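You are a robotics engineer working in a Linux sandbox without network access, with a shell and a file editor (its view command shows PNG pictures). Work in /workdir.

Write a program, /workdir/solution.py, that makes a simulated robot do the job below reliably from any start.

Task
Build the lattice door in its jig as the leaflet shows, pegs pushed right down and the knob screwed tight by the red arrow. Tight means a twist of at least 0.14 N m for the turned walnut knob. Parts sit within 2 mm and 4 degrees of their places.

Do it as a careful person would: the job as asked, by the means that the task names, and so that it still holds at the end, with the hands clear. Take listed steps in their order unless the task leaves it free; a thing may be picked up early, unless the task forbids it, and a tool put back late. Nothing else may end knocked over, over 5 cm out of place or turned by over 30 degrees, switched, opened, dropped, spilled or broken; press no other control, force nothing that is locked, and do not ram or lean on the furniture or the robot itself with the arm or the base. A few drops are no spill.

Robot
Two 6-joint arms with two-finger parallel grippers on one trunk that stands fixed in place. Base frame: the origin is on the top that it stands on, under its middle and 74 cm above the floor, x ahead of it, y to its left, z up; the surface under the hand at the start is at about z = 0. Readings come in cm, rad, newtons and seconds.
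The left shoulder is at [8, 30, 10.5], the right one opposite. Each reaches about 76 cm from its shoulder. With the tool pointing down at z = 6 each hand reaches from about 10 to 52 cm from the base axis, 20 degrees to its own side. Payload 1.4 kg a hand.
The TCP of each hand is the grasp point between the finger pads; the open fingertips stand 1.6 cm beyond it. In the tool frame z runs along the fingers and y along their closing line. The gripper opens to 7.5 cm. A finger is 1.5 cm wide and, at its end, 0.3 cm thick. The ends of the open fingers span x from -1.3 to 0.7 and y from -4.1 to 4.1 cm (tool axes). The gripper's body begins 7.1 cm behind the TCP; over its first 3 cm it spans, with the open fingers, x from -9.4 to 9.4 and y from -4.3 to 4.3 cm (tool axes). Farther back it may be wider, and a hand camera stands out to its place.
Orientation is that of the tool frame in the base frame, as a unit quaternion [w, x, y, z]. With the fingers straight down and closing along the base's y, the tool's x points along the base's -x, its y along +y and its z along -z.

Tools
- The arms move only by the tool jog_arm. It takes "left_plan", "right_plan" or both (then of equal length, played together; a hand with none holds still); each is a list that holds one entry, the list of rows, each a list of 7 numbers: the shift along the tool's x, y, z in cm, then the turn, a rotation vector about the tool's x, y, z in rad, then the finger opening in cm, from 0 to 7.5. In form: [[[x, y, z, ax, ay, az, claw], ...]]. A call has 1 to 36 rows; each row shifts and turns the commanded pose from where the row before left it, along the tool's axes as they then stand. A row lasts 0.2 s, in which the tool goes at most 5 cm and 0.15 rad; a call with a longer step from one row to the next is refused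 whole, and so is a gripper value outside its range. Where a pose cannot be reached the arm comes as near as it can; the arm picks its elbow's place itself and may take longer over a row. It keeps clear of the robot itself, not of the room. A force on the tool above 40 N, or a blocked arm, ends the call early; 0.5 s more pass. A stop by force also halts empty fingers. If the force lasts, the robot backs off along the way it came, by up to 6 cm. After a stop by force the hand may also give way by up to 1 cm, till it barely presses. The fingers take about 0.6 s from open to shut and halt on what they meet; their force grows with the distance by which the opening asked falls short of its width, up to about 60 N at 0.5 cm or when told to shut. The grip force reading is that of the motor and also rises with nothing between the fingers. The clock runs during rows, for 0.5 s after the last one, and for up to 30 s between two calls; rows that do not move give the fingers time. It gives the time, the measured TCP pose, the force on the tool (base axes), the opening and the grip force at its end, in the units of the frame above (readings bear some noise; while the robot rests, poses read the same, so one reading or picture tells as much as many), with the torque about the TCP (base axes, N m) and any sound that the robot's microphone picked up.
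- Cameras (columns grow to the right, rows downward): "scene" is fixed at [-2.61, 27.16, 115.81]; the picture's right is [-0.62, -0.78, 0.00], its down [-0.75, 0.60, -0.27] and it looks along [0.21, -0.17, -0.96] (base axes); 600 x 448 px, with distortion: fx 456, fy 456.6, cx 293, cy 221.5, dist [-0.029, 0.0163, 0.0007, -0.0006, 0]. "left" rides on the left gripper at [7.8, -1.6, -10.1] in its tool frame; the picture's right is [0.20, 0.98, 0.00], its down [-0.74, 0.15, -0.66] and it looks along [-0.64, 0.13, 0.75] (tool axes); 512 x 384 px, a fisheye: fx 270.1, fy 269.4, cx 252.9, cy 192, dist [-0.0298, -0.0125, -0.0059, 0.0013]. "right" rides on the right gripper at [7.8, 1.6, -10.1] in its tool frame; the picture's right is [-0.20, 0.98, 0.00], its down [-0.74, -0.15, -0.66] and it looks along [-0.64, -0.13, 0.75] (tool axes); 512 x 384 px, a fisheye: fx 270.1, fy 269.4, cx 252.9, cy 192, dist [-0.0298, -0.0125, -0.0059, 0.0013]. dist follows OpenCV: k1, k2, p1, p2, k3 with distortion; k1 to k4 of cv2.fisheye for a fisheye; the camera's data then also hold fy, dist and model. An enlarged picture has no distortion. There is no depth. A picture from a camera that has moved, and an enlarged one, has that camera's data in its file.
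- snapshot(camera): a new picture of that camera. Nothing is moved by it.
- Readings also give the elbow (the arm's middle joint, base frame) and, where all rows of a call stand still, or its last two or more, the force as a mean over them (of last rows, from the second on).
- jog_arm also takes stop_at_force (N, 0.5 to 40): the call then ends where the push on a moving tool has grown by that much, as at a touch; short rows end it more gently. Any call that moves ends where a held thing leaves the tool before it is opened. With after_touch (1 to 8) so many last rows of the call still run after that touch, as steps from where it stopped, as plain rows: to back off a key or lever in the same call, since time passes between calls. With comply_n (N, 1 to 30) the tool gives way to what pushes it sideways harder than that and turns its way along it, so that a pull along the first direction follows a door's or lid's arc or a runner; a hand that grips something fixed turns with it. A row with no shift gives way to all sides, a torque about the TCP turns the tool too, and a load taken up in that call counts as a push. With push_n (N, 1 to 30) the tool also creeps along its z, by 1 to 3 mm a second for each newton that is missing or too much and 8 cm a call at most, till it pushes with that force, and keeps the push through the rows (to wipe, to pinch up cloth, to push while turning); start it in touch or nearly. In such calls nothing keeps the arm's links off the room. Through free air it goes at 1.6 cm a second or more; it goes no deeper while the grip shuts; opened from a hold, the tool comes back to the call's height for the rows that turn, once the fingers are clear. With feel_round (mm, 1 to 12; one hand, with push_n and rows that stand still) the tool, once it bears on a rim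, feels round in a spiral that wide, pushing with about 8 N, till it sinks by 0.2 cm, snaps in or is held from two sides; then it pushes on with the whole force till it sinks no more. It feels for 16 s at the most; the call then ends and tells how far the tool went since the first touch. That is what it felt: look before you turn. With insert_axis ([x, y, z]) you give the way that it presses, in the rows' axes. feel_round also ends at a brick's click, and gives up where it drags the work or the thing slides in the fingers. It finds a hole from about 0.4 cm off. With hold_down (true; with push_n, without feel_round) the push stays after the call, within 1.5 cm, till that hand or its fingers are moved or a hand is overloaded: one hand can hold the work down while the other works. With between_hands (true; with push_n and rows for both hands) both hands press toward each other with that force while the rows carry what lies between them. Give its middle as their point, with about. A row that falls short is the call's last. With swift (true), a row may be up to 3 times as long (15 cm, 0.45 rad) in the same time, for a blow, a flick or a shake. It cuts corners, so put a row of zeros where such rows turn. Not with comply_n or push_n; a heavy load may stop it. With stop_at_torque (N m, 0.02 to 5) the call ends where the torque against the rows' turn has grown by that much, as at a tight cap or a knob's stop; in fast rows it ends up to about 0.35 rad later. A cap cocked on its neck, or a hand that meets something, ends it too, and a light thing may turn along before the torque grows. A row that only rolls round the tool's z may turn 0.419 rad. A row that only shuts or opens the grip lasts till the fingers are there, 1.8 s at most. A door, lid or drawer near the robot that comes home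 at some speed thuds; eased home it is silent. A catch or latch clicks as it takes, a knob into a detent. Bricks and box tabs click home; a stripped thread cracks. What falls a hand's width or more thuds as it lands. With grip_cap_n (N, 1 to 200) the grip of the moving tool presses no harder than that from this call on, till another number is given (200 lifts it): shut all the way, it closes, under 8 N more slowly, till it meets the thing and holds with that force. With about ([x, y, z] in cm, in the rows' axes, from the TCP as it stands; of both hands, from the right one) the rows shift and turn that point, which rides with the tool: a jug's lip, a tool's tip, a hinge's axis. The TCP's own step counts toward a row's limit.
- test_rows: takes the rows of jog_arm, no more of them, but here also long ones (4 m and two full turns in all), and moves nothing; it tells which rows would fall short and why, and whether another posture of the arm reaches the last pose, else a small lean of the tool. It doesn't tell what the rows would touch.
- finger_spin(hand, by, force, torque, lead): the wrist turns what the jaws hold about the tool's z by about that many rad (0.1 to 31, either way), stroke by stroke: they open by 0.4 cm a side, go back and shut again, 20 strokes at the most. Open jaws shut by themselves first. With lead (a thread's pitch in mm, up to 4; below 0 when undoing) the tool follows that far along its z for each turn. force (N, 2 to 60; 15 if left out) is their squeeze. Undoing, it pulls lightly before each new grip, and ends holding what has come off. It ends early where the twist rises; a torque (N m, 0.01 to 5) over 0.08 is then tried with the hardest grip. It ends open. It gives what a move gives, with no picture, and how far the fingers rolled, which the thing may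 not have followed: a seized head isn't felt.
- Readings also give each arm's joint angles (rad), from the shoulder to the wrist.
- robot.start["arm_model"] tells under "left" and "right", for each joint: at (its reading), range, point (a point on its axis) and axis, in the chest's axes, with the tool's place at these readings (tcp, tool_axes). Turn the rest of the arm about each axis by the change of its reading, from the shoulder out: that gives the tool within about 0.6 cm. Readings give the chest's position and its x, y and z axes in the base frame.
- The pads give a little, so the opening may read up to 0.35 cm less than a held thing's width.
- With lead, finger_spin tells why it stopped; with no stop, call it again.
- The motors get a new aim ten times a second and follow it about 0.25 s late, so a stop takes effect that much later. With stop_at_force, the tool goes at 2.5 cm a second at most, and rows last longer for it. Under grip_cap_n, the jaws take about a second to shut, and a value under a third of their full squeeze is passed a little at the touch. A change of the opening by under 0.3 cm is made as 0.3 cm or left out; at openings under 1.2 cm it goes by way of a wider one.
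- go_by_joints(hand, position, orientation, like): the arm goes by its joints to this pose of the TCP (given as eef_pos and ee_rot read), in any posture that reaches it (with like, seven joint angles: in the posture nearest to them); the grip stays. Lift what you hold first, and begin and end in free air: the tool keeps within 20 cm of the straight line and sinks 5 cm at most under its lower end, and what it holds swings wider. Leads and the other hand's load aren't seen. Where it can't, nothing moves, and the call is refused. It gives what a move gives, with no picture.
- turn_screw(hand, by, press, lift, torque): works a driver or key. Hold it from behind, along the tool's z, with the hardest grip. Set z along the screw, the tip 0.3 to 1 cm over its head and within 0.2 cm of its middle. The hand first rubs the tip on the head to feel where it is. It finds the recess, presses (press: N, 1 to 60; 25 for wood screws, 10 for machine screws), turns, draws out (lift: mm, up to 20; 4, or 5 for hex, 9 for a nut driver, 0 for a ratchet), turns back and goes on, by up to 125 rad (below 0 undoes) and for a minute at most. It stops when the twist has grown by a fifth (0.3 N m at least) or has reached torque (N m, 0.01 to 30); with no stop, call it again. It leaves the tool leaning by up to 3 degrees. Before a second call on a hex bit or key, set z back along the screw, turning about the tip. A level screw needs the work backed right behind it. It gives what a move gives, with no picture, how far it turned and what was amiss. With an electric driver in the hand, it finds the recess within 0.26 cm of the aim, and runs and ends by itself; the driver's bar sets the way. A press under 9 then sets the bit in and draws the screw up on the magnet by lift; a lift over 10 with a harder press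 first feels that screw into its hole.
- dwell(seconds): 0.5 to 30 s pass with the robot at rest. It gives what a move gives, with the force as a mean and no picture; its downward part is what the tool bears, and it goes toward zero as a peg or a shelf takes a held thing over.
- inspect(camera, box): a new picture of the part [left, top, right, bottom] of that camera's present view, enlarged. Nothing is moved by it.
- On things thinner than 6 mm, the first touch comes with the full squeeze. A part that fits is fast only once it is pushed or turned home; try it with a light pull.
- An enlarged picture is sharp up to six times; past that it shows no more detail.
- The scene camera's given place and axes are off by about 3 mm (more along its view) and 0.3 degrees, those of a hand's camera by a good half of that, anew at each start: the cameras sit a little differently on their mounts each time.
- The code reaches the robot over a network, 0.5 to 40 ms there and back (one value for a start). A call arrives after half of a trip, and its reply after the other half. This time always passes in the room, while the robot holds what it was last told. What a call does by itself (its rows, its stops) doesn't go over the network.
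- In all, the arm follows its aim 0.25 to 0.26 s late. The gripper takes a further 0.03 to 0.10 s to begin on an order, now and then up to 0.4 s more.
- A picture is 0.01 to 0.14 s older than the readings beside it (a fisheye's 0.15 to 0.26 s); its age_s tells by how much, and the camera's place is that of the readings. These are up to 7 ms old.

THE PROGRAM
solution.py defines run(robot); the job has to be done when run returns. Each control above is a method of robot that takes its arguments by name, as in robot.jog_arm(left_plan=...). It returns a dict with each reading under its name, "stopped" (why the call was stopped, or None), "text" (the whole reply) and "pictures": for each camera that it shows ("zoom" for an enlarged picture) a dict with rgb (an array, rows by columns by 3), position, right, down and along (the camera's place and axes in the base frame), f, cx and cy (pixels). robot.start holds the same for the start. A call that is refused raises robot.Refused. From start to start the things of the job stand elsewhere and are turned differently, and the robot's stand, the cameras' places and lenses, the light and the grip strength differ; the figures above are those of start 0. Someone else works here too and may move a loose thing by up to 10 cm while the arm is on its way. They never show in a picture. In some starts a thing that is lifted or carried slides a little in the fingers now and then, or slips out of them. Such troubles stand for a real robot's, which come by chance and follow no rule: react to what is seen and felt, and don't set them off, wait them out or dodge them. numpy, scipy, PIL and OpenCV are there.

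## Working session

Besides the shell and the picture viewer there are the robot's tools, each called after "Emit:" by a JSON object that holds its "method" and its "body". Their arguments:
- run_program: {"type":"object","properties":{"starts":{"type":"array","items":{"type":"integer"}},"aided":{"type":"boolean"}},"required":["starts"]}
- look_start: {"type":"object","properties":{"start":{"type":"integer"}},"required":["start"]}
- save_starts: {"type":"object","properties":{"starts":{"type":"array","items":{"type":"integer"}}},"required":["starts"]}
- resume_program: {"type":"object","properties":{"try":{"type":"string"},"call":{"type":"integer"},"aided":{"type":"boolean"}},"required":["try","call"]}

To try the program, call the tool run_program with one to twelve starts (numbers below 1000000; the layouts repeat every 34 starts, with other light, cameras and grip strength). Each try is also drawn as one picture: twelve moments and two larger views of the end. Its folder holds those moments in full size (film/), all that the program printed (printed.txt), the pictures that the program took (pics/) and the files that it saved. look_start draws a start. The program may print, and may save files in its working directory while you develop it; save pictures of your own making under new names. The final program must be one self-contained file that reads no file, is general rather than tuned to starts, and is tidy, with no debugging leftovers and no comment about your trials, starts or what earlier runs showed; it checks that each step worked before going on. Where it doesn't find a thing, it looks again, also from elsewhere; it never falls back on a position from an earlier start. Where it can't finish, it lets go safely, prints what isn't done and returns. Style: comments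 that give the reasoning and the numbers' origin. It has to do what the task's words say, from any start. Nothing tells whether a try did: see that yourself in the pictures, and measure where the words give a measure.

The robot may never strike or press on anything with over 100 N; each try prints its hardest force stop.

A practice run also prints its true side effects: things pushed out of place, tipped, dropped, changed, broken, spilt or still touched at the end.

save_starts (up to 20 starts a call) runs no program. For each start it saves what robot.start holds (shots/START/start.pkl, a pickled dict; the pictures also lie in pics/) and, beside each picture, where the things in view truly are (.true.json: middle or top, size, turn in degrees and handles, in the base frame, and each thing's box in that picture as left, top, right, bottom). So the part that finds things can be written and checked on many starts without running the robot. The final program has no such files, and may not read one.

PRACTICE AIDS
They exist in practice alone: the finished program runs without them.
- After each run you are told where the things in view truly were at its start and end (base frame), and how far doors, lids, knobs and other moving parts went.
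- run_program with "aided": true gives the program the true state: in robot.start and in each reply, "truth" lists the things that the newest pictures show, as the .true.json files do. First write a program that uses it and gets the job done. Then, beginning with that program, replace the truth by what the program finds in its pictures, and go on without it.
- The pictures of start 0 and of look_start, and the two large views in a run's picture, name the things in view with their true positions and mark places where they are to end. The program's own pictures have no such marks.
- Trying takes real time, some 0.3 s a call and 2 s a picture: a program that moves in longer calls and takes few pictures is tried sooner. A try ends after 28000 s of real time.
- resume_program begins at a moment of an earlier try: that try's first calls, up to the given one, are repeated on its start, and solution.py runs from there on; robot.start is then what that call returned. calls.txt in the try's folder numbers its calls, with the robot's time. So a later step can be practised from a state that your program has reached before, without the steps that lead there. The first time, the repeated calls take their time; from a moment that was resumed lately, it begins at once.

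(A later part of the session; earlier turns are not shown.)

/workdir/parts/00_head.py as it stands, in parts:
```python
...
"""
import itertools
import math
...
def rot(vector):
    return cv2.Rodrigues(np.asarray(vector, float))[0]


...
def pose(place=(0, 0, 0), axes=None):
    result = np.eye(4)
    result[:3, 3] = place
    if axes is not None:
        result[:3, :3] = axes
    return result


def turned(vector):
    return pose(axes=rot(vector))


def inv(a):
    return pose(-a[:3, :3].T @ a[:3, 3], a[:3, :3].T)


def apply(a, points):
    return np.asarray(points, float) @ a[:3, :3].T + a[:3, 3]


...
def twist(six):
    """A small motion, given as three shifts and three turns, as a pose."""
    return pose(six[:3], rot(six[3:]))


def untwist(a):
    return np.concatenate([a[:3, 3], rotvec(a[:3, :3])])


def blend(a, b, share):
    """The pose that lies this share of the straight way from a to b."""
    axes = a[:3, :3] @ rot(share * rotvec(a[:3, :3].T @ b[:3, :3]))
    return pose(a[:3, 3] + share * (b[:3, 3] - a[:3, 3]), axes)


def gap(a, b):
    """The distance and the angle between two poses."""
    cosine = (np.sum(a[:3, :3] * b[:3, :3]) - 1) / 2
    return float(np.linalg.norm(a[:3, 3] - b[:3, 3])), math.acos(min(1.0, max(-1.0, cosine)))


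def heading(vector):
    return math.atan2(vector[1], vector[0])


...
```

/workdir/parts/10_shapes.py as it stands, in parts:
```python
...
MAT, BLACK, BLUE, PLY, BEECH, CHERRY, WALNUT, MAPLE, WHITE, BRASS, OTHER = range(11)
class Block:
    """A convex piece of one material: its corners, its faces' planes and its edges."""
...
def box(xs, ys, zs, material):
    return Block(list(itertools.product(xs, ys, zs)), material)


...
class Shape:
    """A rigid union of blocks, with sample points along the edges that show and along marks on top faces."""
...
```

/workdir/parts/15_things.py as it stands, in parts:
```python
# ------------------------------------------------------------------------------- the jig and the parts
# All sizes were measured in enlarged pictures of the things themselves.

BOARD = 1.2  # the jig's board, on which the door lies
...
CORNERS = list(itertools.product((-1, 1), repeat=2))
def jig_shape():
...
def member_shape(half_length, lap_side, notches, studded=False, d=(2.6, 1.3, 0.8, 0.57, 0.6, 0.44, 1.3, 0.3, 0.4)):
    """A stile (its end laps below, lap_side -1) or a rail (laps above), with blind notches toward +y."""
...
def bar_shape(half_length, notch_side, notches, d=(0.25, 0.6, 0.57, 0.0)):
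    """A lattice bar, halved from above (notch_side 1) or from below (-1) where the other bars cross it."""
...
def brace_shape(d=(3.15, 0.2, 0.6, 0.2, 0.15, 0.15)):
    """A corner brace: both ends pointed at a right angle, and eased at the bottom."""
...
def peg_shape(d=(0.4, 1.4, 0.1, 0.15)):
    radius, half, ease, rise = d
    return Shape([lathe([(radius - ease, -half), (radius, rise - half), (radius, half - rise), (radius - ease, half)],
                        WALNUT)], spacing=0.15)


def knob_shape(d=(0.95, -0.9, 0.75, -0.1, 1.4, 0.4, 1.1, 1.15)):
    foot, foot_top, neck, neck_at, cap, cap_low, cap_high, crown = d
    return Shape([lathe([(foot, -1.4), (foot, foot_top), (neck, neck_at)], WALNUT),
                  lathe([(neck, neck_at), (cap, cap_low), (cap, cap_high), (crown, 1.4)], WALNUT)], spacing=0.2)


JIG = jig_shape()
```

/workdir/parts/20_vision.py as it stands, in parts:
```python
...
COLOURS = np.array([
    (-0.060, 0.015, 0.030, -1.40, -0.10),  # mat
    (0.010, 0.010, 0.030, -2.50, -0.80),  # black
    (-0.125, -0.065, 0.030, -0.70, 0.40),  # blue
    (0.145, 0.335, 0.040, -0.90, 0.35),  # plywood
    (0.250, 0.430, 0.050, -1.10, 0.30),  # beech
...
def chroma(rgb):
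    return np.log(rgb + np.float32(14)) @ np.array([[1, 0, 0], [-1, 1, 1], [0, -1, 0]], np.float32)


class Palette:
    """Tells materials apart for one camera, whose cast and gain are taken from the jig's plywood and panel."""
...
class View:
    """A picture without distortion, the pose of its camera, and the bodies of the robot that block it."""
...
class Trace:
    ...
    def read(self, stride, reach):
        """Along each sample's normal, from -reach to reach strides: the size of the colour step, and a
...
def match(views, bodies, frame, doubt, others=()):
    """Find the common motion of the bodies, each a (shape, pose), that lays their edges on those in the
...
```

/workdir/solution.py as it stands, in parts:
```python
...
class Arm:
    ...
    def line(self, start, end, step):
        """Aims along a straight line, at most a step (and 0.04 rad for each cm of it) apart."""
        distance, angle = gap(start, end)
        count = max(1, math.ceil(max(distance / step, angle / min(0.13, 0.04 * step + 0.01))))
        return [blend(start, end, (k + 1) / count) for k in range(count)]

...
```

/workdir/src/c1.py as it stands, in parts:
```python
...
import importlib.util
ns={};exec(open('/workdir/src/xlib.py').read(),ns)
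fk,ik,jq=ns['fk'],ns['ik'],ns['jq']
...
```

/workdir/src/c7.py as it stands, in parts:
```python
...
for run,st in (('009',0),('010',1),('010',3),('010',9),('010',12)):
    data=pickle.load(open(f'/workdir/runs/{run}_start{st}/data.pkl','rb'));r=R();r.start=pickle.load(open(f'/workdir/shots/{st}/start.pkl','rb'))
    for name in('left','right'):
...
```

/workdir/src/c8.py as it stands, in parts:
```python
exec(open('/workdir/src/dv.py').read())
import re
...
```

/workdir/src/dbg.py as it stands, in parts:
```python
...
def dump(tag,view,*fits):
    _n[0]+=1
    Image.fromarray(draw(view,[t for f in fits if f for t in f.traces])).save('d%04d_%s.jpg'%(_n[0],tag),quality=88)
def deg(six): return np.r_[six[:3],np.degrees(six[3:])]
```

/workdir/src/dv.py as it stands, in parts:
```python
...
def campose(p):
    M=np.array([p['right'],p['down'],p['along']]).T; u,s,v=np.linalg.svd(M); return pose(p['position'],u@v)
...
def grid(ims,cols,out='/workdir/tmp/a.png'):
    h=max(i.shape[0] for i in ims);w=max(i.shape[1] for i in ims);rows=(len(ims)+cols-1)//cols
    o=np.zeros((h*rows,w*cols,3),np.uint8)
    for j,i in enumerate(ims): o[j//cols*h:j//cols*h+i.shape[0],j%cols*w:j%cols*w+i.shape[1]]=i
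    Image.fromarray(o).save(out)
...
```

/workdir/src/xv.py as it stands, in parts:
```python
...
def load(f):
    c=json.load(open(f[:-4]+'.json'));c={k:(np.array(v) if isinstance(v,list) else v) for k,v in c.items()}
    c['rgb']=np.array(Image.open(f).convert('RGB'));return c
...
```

View /workdir/tmp/a.png

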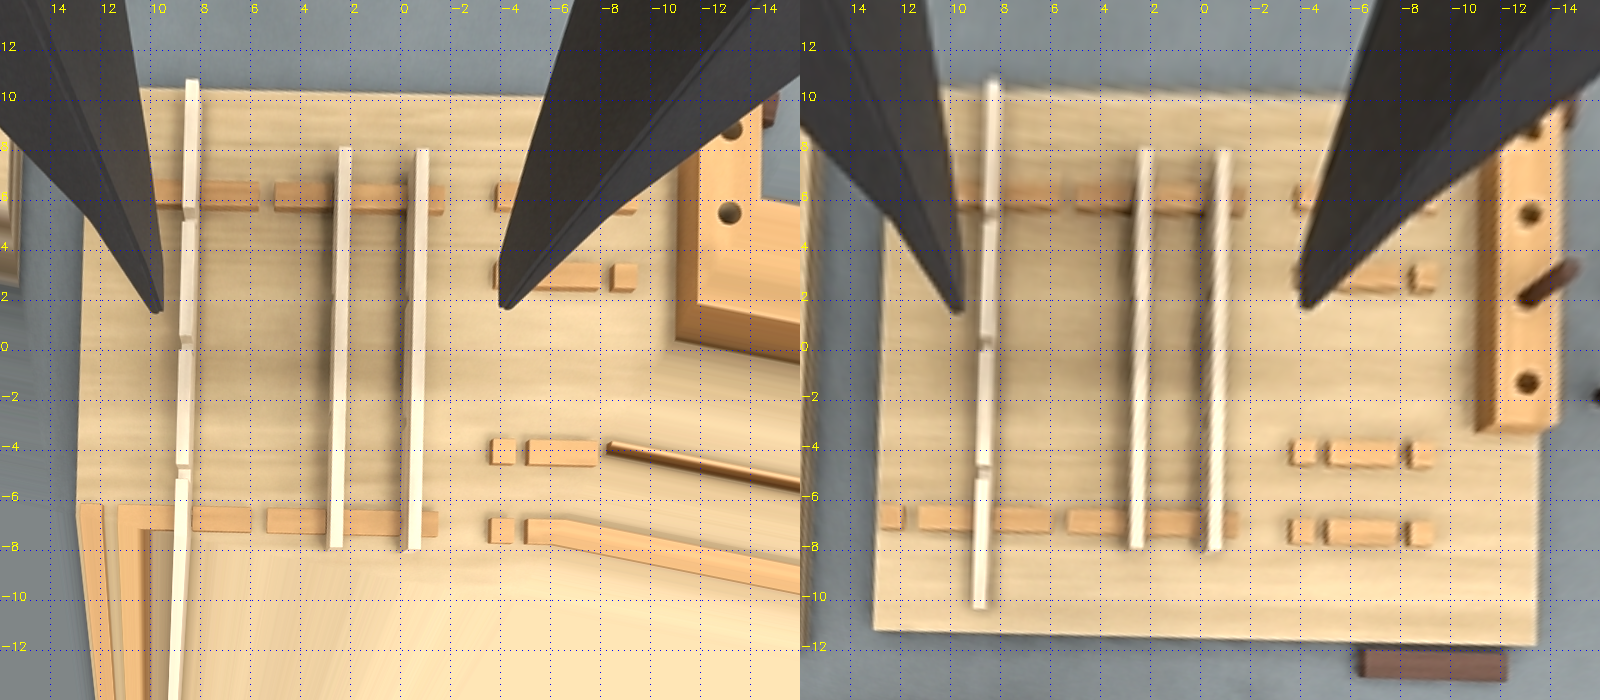

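```bash
cd /workdir && python3 - <<'EOF'
p='/workdir/parts/15_things.py';s=open(p).read()
s=s.replace('''JIG = jig_shape()

''','''def tray_shape(d=(11, 13.2, 0.9, -2.9, 10.6, -13.2, -11, 2.1)):
    """The parts board with its block for pegs."""
    x, y, top, near, far, right, left, high = d
    return Shape([box((-x, x), (-y, y), (0, top), PLY), box((near, far), (right, left), (top, high), BEECH)], spacing=0.53)


JIG, TRAY = jig_shape(), tray_shape()
# The tray's low combs, which only the fingers have to mind, as (middle, half sizes).
COMBS = ([((x, 5.7, 1), (0.5, 7.2, 0.2)) for x in (-6.5, 6.5)]
         + [((x, -6.4, 1), (0.5, 2.8, 0.2)) for x in (-6.9, -3.7, 3.3, 6.5)])

DOWN = np.diag([-1.0, 1, -1])  # the tool's axes with the fingers straight down
TIP_CORNERS = np.array([(0.7, 0, 1.6), (-0.45, 0, 1.6)])
Grip = collections.namedtuple("Grip", "cost tool width upright")  # tool: its pose in the part's frame


def fingers_at(axes, x, floor):
    """The tool with these axes, its lowest fingertip corner at the floor and its pads' middle over x."""
    corners, pad = TIP_CORNERS @ axes.T, axes @ (0, 0, 1.1)
    return pose((x - pad[0], -pad[1], floor - corners[:, 2].min()), axes)


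class Kind:
    """A kind of part: its shape, the poses in which it looks the same, and the ways to hold it. A long part
    lies along its x and a round one along its z; +z is up in the door."""

    def __init__(self, name, shape, half, spots=(), turns=1, reversible=False):
        self.name, self.shape, self.half = name, shape, np.array(half)
        self.material, self.round = shape.blocks[0].material, not spots
        self.twins = [turned(2 * math.pi * k / turns * Z) @ turned(end * math.pi * X)
                      for k in range(turns) for end in range(1 + reversible)]
        self.grips = sorted(self.round_grips() if self.round else self.long_grips(spots), key=lambda grip: grip.cost)
        r = self.half.min()
        self.spheres = np.array([(*place, r) for place in itertools.product(
            *(np.linspace(r - h, h - r, math.ceil((h - r) / max(r, 0.4) / 0.7) + 1) for h in self.half))])

    def long_grips(self, spots):
        """Across any face at some spots along the part; the tips stay 0.2 cm above its underside."""
        for face, x, flip, lean in itertools.product(range(4), spots, (0, 1), np.arange(-0.6, 0.81, 0.2)):
            width, height = self.half[1:][::-1 if face % 2 else 1]
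            floor = max(0.2 - height, height - 1.1) if height > 0.3 else 0.03 - height
            tool = turned(face * math.pi / 2 * X) @ fingers_at(rot(flip * math.pi * Z) @ DOWN @ rot(lean * Y), x, floor)
            # The camera sees only what lies ahead of the fingers, so it is better to have more there.
            cost = 3 * abs(lean) + 2 * abs(x) / self.half[0] + 0.02 * x * (-1) ** flip * -1
            yield Grip(cost, tool, 2 * width, face == 0)

    def round_grips(self):
        """By the upper end, and from the side for a part that lies."""
        radius, height = self.half[1:]
        for twin in self.twins:
            for lean in np.arange(-0.6, 0.81, 0.2):
                tool = fingers_at(DOWN @ rot(lean * Y), 0, height - 1.05)
                yield Grip(3 * abs(lean), twin @ tool, 2 * radius, True)
            for lean in np.arange(-0.6, 0.61, 0.3):
                tool = fingers_at(DOWN @ rot(lean * Y), height - 0.45, max(0.05 - radius, -0.8))
                yield Grip(1 + 3 * abs(lean), twin @ turned(math.pi / 2 * Y) @ tool, 2 * radius, False)


STILE_SPOTS, BAR_SPOTS = (-7, -3.2, -1.7, 1.7, 3.2, 7), (-7, -3.2, -1.7, 1.7, 3.2, 7)
STUDDED = Kind("studded stile", member_shape(12.35, -1, (-5, 0, 5), True), (12.35, 1.3, 0.8), STILE_SPOTS)
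PLAIN = Kind("plain stile", member_shape(12.35, -1, (-5, 0, 5)), (12.35, 1.3, 0.8), STILE_SPOTS)
RAIL = Kind("rail", member_shape(9.85, 1, (-2.5, 2.5)), (9.85, 1.3, 0.8), (-4.3, -0.7, 0.7, 4.3))
LONG = Kind("long bar", bar_shape(10.3, 1, (-5, 0, 5)), (10.3, 0.25, 0.6), BAR_SPOTS, 2)
SHORT = Kind("short bar", bar_shape(7.8, -1, (-2.5, 2.5)), (7.8, 0.25, 0.6), (-5, -0.5, 0.5, 5), 2)
BRACE = Kind("brace", brace_shape(), (3.15, 0.2, 0.6), (-2, -0.7, 0, 0.7, 2), 2)
PEG = Kind("peg", peg_shape(), (0.4, 0.4, 1.4), turns=24, reversible=True)
KNOB = Kind("knob", knob_shape(), (1.4, 1.4, 1.4), turns=24)
KINDS = [STUDDED, PLAIN, RAIL, LONG, SHORT, BRACE, PEG, KNOB]


class Slot:
    """A part's place in the jig's frame. Each guide (slot, x, y, axes) names an earlier part that it has to
    meet at that point, along those axes."""

    def __init__(self, kind, x, y, height, yaw=0.0, guides=()):
        self.kind, self.pose, self.guides = kind, pose((x, y, BOARD + height), rot(yaw * math.pi * Z)), guides


def leaflet():
    """The leaflet's steps, each a list of slots whose order is free. The red arrow lies toward -x."""
    stiles = {a: Slot(kind, a * 8.55, 0, 0.8, a / 2) for a, kind in ((-1, STUDDED), (1, PLAIN))}
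    rails = {b: Slot(RAIL, 0, b * 11.05, 0.8, (b + 1) / 2, [(stiles[a], a * 8.55, b * 11.05, "xy") for a in stiles])
             for b in (-1, 1)}
    pegs = [Slot(PEG, a * 8.55, b * 11.05, 1.4, 0, [(rails[b], a * 8.55, b * 11.05, "xy")]) for a, b in CORNERS]
    longs = {a: Slot(LONG, a * 2.5, 0, 1.0, 0.5, [(rails[b], a * 2.5, b * 10, "xy") for b in rails]) for a in (-1, 1)}
    shorts = {b: Slot(SHORT, 0, b * 5, 1.0, 0, [(stiles[a], a * 7.5, b * 5, "xy") for a in stiles]
                      + [(longs[a], a * 2.5, b * 5, "xy") for a in longs]) for b in (0, -1, 1)}
    braces = [Slot(BRACE, a * 5, b * 7.5, 1.0, -a * b / 4,
                   [(longs[a], a * 2.75, b * 9.75, "x"), (rails[b], a * 2.75, b * 9.75, "y"),
                    (stiles[a], a * 7.25, b * 5.25, "x"), (shorts[b], a * 7.25, b * 5.25, "y")]) for a, b in CORNERS]
    knob = Slot(KNOB, -8.55, 0, 3.0, 0, [(stiles[-1], -8.55, 0, "xy")])
    return [[stiles[-1]], [stiles[1]], list(rails.values()), pegs, list(longs.values()), list(shorts.values()),
            braces, [knob]]

''')
s=s.replace("0.02 * x * (-1) ** flip * -1","0.02 * x * (2 * flip - 1)")
open(p,'w').write(s)
p='/workdir/parts/00_head.py';s=open(p).read()
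s=s.replace("import itertools","import collections\nimport itertools")
open(p,'w').write(s)
p='/workdir/parts/20_vision.py';s=open(p).read()
s=s.replace("(0.010, 0.010, 0.030, -2.50, -0.80),  # black","(0.050, 0.060, 0.040, -2.50, -0.80),  # black")
open(p,'w').write(s)
EOF
cat > parts/30_arm.py <<'EOF'
# ---------------------------------------------------------------------------------------------- the arms

# Joint ranges and link lengths are those of robot.start["arm_model"], for an arm that stands straight up.
LOW = np.array([-2.58, -1.536, 0.035, -1.536, -1.536, -2.059])
HIGH = np.array([2.58, 2.059, 3.054, 1.536, 1.536, 2.059])
UPPER_ARM, FOREARM, FOREARM_BEND, WRIST = 26.4, math.hypot(6, 24.5), math.atan2(6, 24.5), 7.4
HAND = np.array([4.4, 0, 16.63])
FOLDED = np.array([0, -0.5, 2.05, 1.4, 0, 0])  # the hand drawn in, 16 cm above the bench


def forward(base, q):
    """The tool's pose at these joint angles, and the place and the axis of each joint."""
    out, side = np.array([math.cos(q[0]), math.sin(q[0]), 0]), np.array([-math.sin(q[0]), math.cos(q[0]), 0])
    pitches = np.array([q[1], q[1] + q[2] - FOREARM_BEND, q[1] + q[2] + q[3]])
    links = np.outer(np.sin(pitches), out) + np.outer(np.cos(pitches), Z)
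    places = np.cumsum([base, 2 * out, UPPER_ARM * links[0], FOREARM * links[1], WRIST * links[2], 0 * Z], axis=0)
    front = math.cos(pitches[2]) * out - math.sin(pitches[2]) * Z
    axes = np.column_stack([front, side, links[2]]) @ rot(q[4] * X) @ rot(q[5] * Z)
    return pose(places[5] + axes @ HAND, axes), places, np.array([Z, side, side, side, front, axes[:, 2]])


def inverse(base, tool):
    """The joint angles for a pose of the tool, whatever their ranges; None beyond the links' reach."""
    x, y, z = (tool[:3, 3] - tool[:3, :3] @ HAND - base).tolist()
    (ax, bx, cx), (ay, by, cy), (_, _, cz) = tool[:3, :3].tolist()
    turn = math.atan2(y, x)
    c, s = math.cos(turn), math.sin(turn)
    pitch = math.atan2(c * cx + s * cy, cz) % (2 * math.pi)
    r, z = math.hypot(x, y) - 2 - WRIST * math.sin(pitch), z - WRIST * math.cos(pitch)
    cosine = (r * r + z * z - UPPER_ARM ** 2 - FOREARM ** 2) / (2 * UPPER_ARM * FOREARM)
    if abs(cosine) > 1:
        return None
    bend = math.acos(cosine)
    shoulder = math.atan2(r, z) - math.atan2(FOREARM * math.sin(bend), UPPER_ARM + FOREARM * cosine)
    elbow = bend + FOREARM_BEND
    return np.array([turn, shoulder, elbow, pitch - shoulder - elbow, math.asin(min(1, max(-1, s * cx - c * cy))),
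                     math.atan2(c * ay - s * ax, c * by - s * bx)])


def slack(q):
    """How far joint angles are from the ends of their ranges and from a stretched elbow."""
    return -1.0 if q is None else min((q - LOW).min(), (HIGH - q).min(), q[2] - FOREARM_BEND - 0.25)


# Sections of a finger from its tip up: z, back x, front x, and its inner and outer y from the pad's plane.
FINGER = np.array([(1.6, -0.39, 0.7, 0, 0.29), (-1.0, -3.16, 0.66, 0.064, 0.77),
                   (-3.5, -5.8, 0.75, 0.15, 1.8), (-5.3, -9.6, 0.8, 0.3, 2.7), (-7.0, -9.6, 0.8, 0.3, 2.7)])


def finger_shape(side, pieces, spacing):
    return Shape([Block([(x, side * y, z) for z, *xs, inner, outer in FINGER[k:k + 2] for x in xs
                         for y in (inner, outer)], BLACK) for k in range(pieces)], spacing=spacing)


def finger_spheres():
    spheres = []
    for z in (1.45, 1.05, 0.55, -0.05, -0.8, -1.7, -2.8, -4.2, -6.0):
        back, front, inner, outer = (np.interp(-z, -FINGER[:, 0], FINGER[:, k]) for k in range(1, 5))
        r = (outer - inner) / 2
        count = math.ceil((front - back) / max(0.45, 1.8 * r))
        spheres += [(x, inner + r, z, r) for x in np.linspace(back + r, front - r, count)]
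    return np.array(spheres)


FINGER_SPHERES = finger_spheres()
FINGER_TIPS = {side: finger_shape(side, 1, 0.2) for side in (1, -1)}
FINGERS = {side: finger_shape(side, 4, 50) for side in (1, -1)}
# The plate that carries the fingers, the motor behind it, and the camera on its stick, all with some room.
PALM_SPHERES = np.array([(x, y, -7.5, 1.7) for x in np.linspace(-8.5, -0.4, 5) for y in np.linspace(-3.2, 3.2, 4)]
                        + [(-4.4, 0, z, 3.7) for z in (-10.5, -13.5, -16.5)] + [(-8.5, 0, -9.8, 2)]
                        + [(x, 0, -11.5, 1.7) for x in (0, 2, 4, 6)] + [(8.5, y, -10.8, 2.1) for y in (-1.7, 1.7)])
PALM = Shape([box((-9.8, 0.9), (-4.5, 4.5), (-8.7, -6.2), BLACK), box((-7.6, -1.2), (-3.2, 3.2), (-22, -8.7), BLACK)],
             spacing=50)
# Spheres along the upper arm, the forearm and the wrist, as blends of the joints' places.
LINKS = np.array([np.eye(6)[k] * (1 - share) + np.eye(6)[k + 1] * share
                  for k, shares in ((1, (0.6, 0.8)), (2, (0, 0.2, 0.4, 0.6, 0.8)), (3, (0, 0.7))) for share in shares])
LINK_RADII = np.array([6, 6, 6.5, 6.5, 6, 5.5, 5, 5, 4.5])

# What makes the true pose differ from the readings, with standard deviations: offsets of the six joints,
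# their sag under the hand's weight, their backlash, a shift of the base, a twist of the tool on its wrist,
# and a last twist for what all these miss, which holds only nearby. The sag is always downward.
ERRORS = np.array([0.02, 0.012, 0.015, 0.035, 0.03, 0.04] + [0.005] * 6 + [0.0008] * 6 + [2, 2, 0.7]
                  + [0.1] * 3 + [0.003] * 3 + [0.07] * 3 + [0.003] * 3)
SAG = np.array([0] * 7 + [-0.008, -0.005, -0.005, -0.005] + [0] * 22)


class Trouble(Exception):
    """A step did not work out; the job looks again and tries anew."""


def reading_pose(reply, name):
    return pose(reply[name + "_eef_pos"], Rotation.from_quat(np.roll(reply[name + "_ee_rot"], -1)).as_matrix())


def camera_pose(picture):
    axes = np.column_stack([picture["right"], picture["down"], picture["along"]])
    return pose(picture["position"], Rotation.from_matrix(axes).as_matrix())


def carried(where, spheres):
    return np.column_stack([apply(where, spheres[:, :3]), spheres[:, 3]])


def hand_spheres(opening):
    finger = FINGER_SPHERES + [0, opening / 2, 0, 0]
    return np.vstack([finger, finger * [1, -1, 1, 1], PALM_SPHERES])


class Arm:
    """One arm: what it was told, what it reads, and a Kalman filter's belief of where it truly is.
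    While it holds a part, load is the part's kind and hold its pose in the tool's frame."""

    def __init__(self, robot, name):
        self.robot, self.name, self.side = robot, name, 1 if name == "left" else -1
        self.base = np.array([6, 30 * self.side, 10.5])
        self.errors, self.covariance = SAG.copy(), np.diag(ERRORS ** 2)
        self.read = self.aim = reading_pose(robot.start, name)
        self.q, self.flank = inverse(self.base, self.read), np.zeros(6)
        self.opening = self.width = robot.start[name + "_width"]
        self.lens = robot.start["pictures"][name]
        self.mount = self.given_mount = inv(self.read) @ camera_pose(self.lens)
        self.palette, self.reply = Palette(), robot.start
        self.load = self.hold = None

    # ---- where the arm truly is

    def model(self, q):
        """The tool's true pose at these readings, and how its twist depends on the errors."""
        tool, places, axes = forward(self.base, q)
        levers = np.cross(axes, apply(tool, (-4, 0, -9)) - places)[:, 2] / [30, 30, 30, 10, 10, 10]
        bends = np.hstack([np.eye(6), np.diag(levers), np.diag(self.flank)])
        joints, base, fixed, local = np.split(self.errors, [18, 21, 27])
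        tool, places, axes = forward(self.base + base, q + bends @ joints)
        tool = tool @ twist(fixed + local)
        back = np.kron(np.eye(2), tool[:3, :3].T)
        moves = back @ np.hstack([np.cross(axes, tool[:3, 3] - places), axes]).T
        return tool, np.hstack([moves @ bends, back[:, :3], np.eye(6), np.eye(6)])

    @property
    def tool(self):
        return self.model(self.q)[0]

    @property
    def foot(self):
        return self.base + self.errors[18:21]

    def reach(self, goal, spare=0.06):
        """Roughly the readings for a true pose, if the joints have that much to spare there; else None."""
        q = inverse(self.foot, goal)
        return None if q is None or slack(q - self.errors[:6]) < spare else q - self.errors[:6]

    def aim_for(self, goal):
        """The reading at which the tool is truly at the goal."""
        q = self.reach(goal, 0.01)
        for _ in range(2):
            if slack(q) < 0:
                raise Trouble(f"the {self.name} hand cannot reach its goal")
            aim = forward(self.base, q)[0] @ inv(self.model(q)[0]) @ goal
            q = inverse(self.base, aim)
        return aim

    def note(self, read):
        """Take in a new reading; the local error fades with the way that the tool has gone."""
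        distance, angle = gap(read, self.read)
        keep = np.ones(len(ERRORS))
        keep[-6:] = math.exp(-(distance + 20 * angle + 0.1) / 12)
        self.errors = self.errors * keep
        self.covariance = self.covariance * np.outer(keep, keep) + np.diag(ERRORS ** 2 * (1 - keep ** 2))
        q = inverse(self.base, read)
        if q is not None:
            self.flank = np.clip(self.flank + (q - self.q) / 0.003, -1, 1)
            self.q = q
        self.read = read

    def locate(self, views, bodies, others=()):
        """Correct the belief from views, all taken here, of bodies whose places are known."""
        tool, slope = self.model(self.q)
        prior = slope @ self.covariance @ slope.T
        fit = match(views, bodies, tool, 2 * prior + np.diag([0.05] * 3 + [0.002] * 3) ** 2, others)
        if fit.score < 0.17 or fit.support < 40:
            return None
        # Errors of the models do not average out along an edge, so the fit is trusted less than it claims.
        noise = 4 * fit.covariance + np.diag([0.003] * 3 + [0.0002] * 3) ** 2
        gain = self.covariance @ slope.T @ np.linalg.inv(prior + noise)
        self.errors = self.errors + gain @ untwist(inv(tool) @ inv(fit.motion) @ tool)
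        self.covariance = self.covariance - gain @ slope @ self.covariance
        self.covariance = (self.covariance + self.covariance.T) / 2
        for view in views:
            view.camera, view.blockers = self.tool @ self.mount, self.bodies()
        return fit

    def spheres(self, q, opening=None, loaded=True):
        """Spheres that fill the arm and its load at these readings."""
        tool, places, _ = forward(self.foot, q + self.errors[:6])
        spheres = [carried(tool, hand_spheres(self.width if opening is None else opening)),
                   np.column_stack([LINKS @ places, LINK_RADII])]
        if loaded and self.load:
            spheres.append(carried(tool @ self.hold, self.load.spheres))
        return np.vstack(spheres)

    def bodies(self):
        """The hand as it blocks a view."""
        tool = self.tool
        return [(FINGERS[side], tool @ pose(side * self.width / 2 * Y), 0.12) for side in (1, -1)] + [(PALM, tool, 0.5)]

    # ---- moving

    def took(self, reply):
        """Take in a call's reply. Where the call ended early, the robot's aim is where it now stands."""
        self.reply, self.width = reply, reply[self.name + "_width"]
        self.note(reading_pose(reply, self.name))
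        if reply["stopped"]:
            print("  STOP", self.name, reply["stopped"][:150])  #DBG
            self.aim = self.read
        return reply

    def play(self, aims=(), opening=None, rest=1, **options):
        """Send one row for each aim, and then rows that stand still. Tells why it stopped early, if it did."""
        self.opening = float(np.clip(self.opening if opening is None else opening, 0, 7.5))
        aims = list(aims)
        aims += [aims[-1] if aims else self.aim] * rest
        for first in range(0, len(aims), 36):
            some = aims[first:first + 36]
            rows = [untwist(inv(a) @ b).tolist() + [self.opening] for a, b in zip([self.aim] + some, some)]
            reply = self.robot.jog_arm(**{self.name + "_plan": [rows]}, **options)
            self.aim = some[-1]
            if self.took(reply)["stopped"]:
                break
        return self.reply["stopped"]

    def move(self, goal, step=1.0, **options):
        """Take the tool to a true pose along a straight line, a step (cm) in each row."""
        return self.play(line(self.aim, self.aim_for(goal), step), **options)

    def swing(self, postures):
        """Go through these joint angles, easing in and out, at up to 3 cm or 0.13 rad in a row."""
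        aims = []
        for a, b in zip(postures, postures[1:]):
            count = math.ceil(math.pi / 2 * max(np.abs(b - a) @ [45, 45, 35, 10, 10, 4] / 3, np.abs(b - a).sum() / 0.13))
            aims += [forward(self.base, a + (b - a) * (1 - math.cos(math.pi * (k + 1) / count)) / 2)[0]
                     for k in range(count)]
        return self.play(aims, rest=2)

    # ---- seeing

    def look(self, points=None):
        """An enlarged picture that takes in these points, as far as the lens allows, or else a wide one."""
        flat = np.array([[-0.95, -1.55], [0.95, 0.35]])
        if points is not None:
            local = apply(inv(self.tool @ self.mount), points)
            flat = np.clip(local[:, :2] / np.maximum(local[:, 2:], 1), [-1.1, -1.7], [1.1, 0.6])
        middle = np.maximum((flat.min(axis=0) + flat.max(axis=0)) / 2, -0.82)
        half = max(np.abs(flat - middle).max(), 0.14)
        # The enlargement is a square about the box, so a flat box gives its middle and its width.
        ends = middle + [[-half, 0], [half, 0]]
        radius = np.linalg.norm(ends, axis=1, keepdims=True)
        bent = np.polyval([*self.lens["dist"][::-1], 1], np.arctan(radius) ** 2) * np.arctan(radius)
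        pixels = ends / (radius + 1e-9) * bent * self.lens["f"] + [self.lens["cx"], self.lens["cy"]]
        height, width = self.lens["rgb"].shape[:2]
        (left, right), row = np.clip(pixels[:, 0], 0, width), float(np.clip(pixels[:, 1].mean(), 0, height - 2))
        picture = self.robot.inspect(camera=self.name, box=[float(left), row, float(right), row + 2])["pictures"]["zoom"]
        self.note(camera_pose(picture) @ inv(self.given_mount))
        view = View(picture, self.tool @ self.mount, self.palette, self.bodies())
        keep_view(self, view, picture)  #DBG
        return view

    def find_mount(self):
        """Learn how the camera sits on the hand from the outlines of the open fingertips."""
        view = self.look(apply(self.tool, [(0, side * 5.2, z) for side in (1, -1) for z in (-1, 2)]))
        tool, view.blockers = self.tool, []
        tips = [(FINGER_TIPS[side], tool @ pose(side * self.width / 2 * Y)) for side in (1, -1)]
        fit = match([view], tips, tool, [0.2] * 3 + [0.003] * 3)
        dump("mount", view, fit)  #DBG
        if fit.score > 0.12:
            self.mount = inv(tool) @ inv(fit.motion) @ tool @ self.mount
        print(self.name, "mount %.2f" % fit.score, deg(untwist(self.mount @ inv(self.given_mount))))  #DBG
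        return fit.score > 0.12


EOF
python3 - <<'EOF'
p='/workdir/parts/00_head.py';s=open(p).read()
s=s.replace('''def heading(vector):''','''def line(start, end, step):
    """Poses along the straight way, at most a step (and 0.04 rad for each cm of it) apart."""
    distance, angle = gap(start, end)
    count = max(1, math.ceil(max(distance / step, angle / min(0.13, 0.04 * step + 0.01))))
    return [blend(start, end, (k + 1) / count) for k in range(count)]


def heading(vector):''')
open(p,'w').write(s)
EOF
cat > src/c10.py <<'EOF'
exec(open('/workdir/src/dv.py').read())
ims=[]
for st in [0,2,3,4,5,6,7,8,9,12,13,14,15,16,17,18,19,20,21,23,24,26,27,28]:
    s=pickle.load(open(f'/workdir/shots/{st}/start.pkl','rb'));tr=json.load(open(f'/workdir/shots/{st}/pics/000_scene.true.json'))
    c=s['pictures']['scene'];v=View(c,campose(c),None)
    ys=[t['centre'][1]+(3 if 0 else 0) for t in tr['things'] if abs(t['centre'][0]-33.5)<.01 and t['yaw']==0 and 'short' in t['name']]
    ns={};exec(open('/workdir/src/xlib.py').read(),ns)
    res=.4;A,B=np.meshgrid(np.arange(110,-110,-res),np.arange(90,-20,-res));Q=np.stack([B,A,0*A],-1)
    uv=ns['proj'](c,Q).astype(np.float32);im=cv2.remap(c['rgb'],uv,None,1)
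    c_=chroma(im.astype(np.float32));span=COLOURS[PLY,:2]-COLOURS[BLUE,:2];warm=(c_[...,:2]@span/(span@span)).astype(np.float32)
    def mean(dx,dy,sx,sy): return np.roll(cv2.blur(warm,(int(sy/res)|1,int(sx/res)|1)),(int(dx/res),int(dy/res)),(0,1))
    r=np.array([mean(a*9.7,0,4,20) for a in(-1,1)]+[mean(0,a*12.2,16,4) for a in(-1,1)]);sc=r.mean(0)-mean(0,0,13,18);sc[(abs(B-34)>4)|(abs(A)>30)]=-9
    i,j=np.unravel_index(sc.argmax(),sc.shape);y0=A[i,j]
    im=np.clip(im*1.4,0,255).astype(np.uint8)
    def P(x,y): return (int((110-y)/res),int((90-x)/res))
    for dy in(-64,64): cv2.line(im,P(90,y0+dy),P(-20,y0+dy),(255,0,0))
    cv2.rectangle(im,P(56,y0-22),P(74,y0+22),(0,255,0));cv2.circle(im,P(-2,-1),int(6/res),(0,255,255));cv2.putText(im,'%d %.1f'%(st,y0),(0,14),0,.5,(255,255,0))
    j0=int((110-y0-85)/res);im=np.roll(im,-j0,1)[:,:int(170/res)];cv2.putText(im,'%d %.1f'%(st,y0),(0,14),0,.5,(255,255,0))
    ims.append(im)
grid(ims,4)
EOF
python3 src/c10.py
```

```text
(no output)
```

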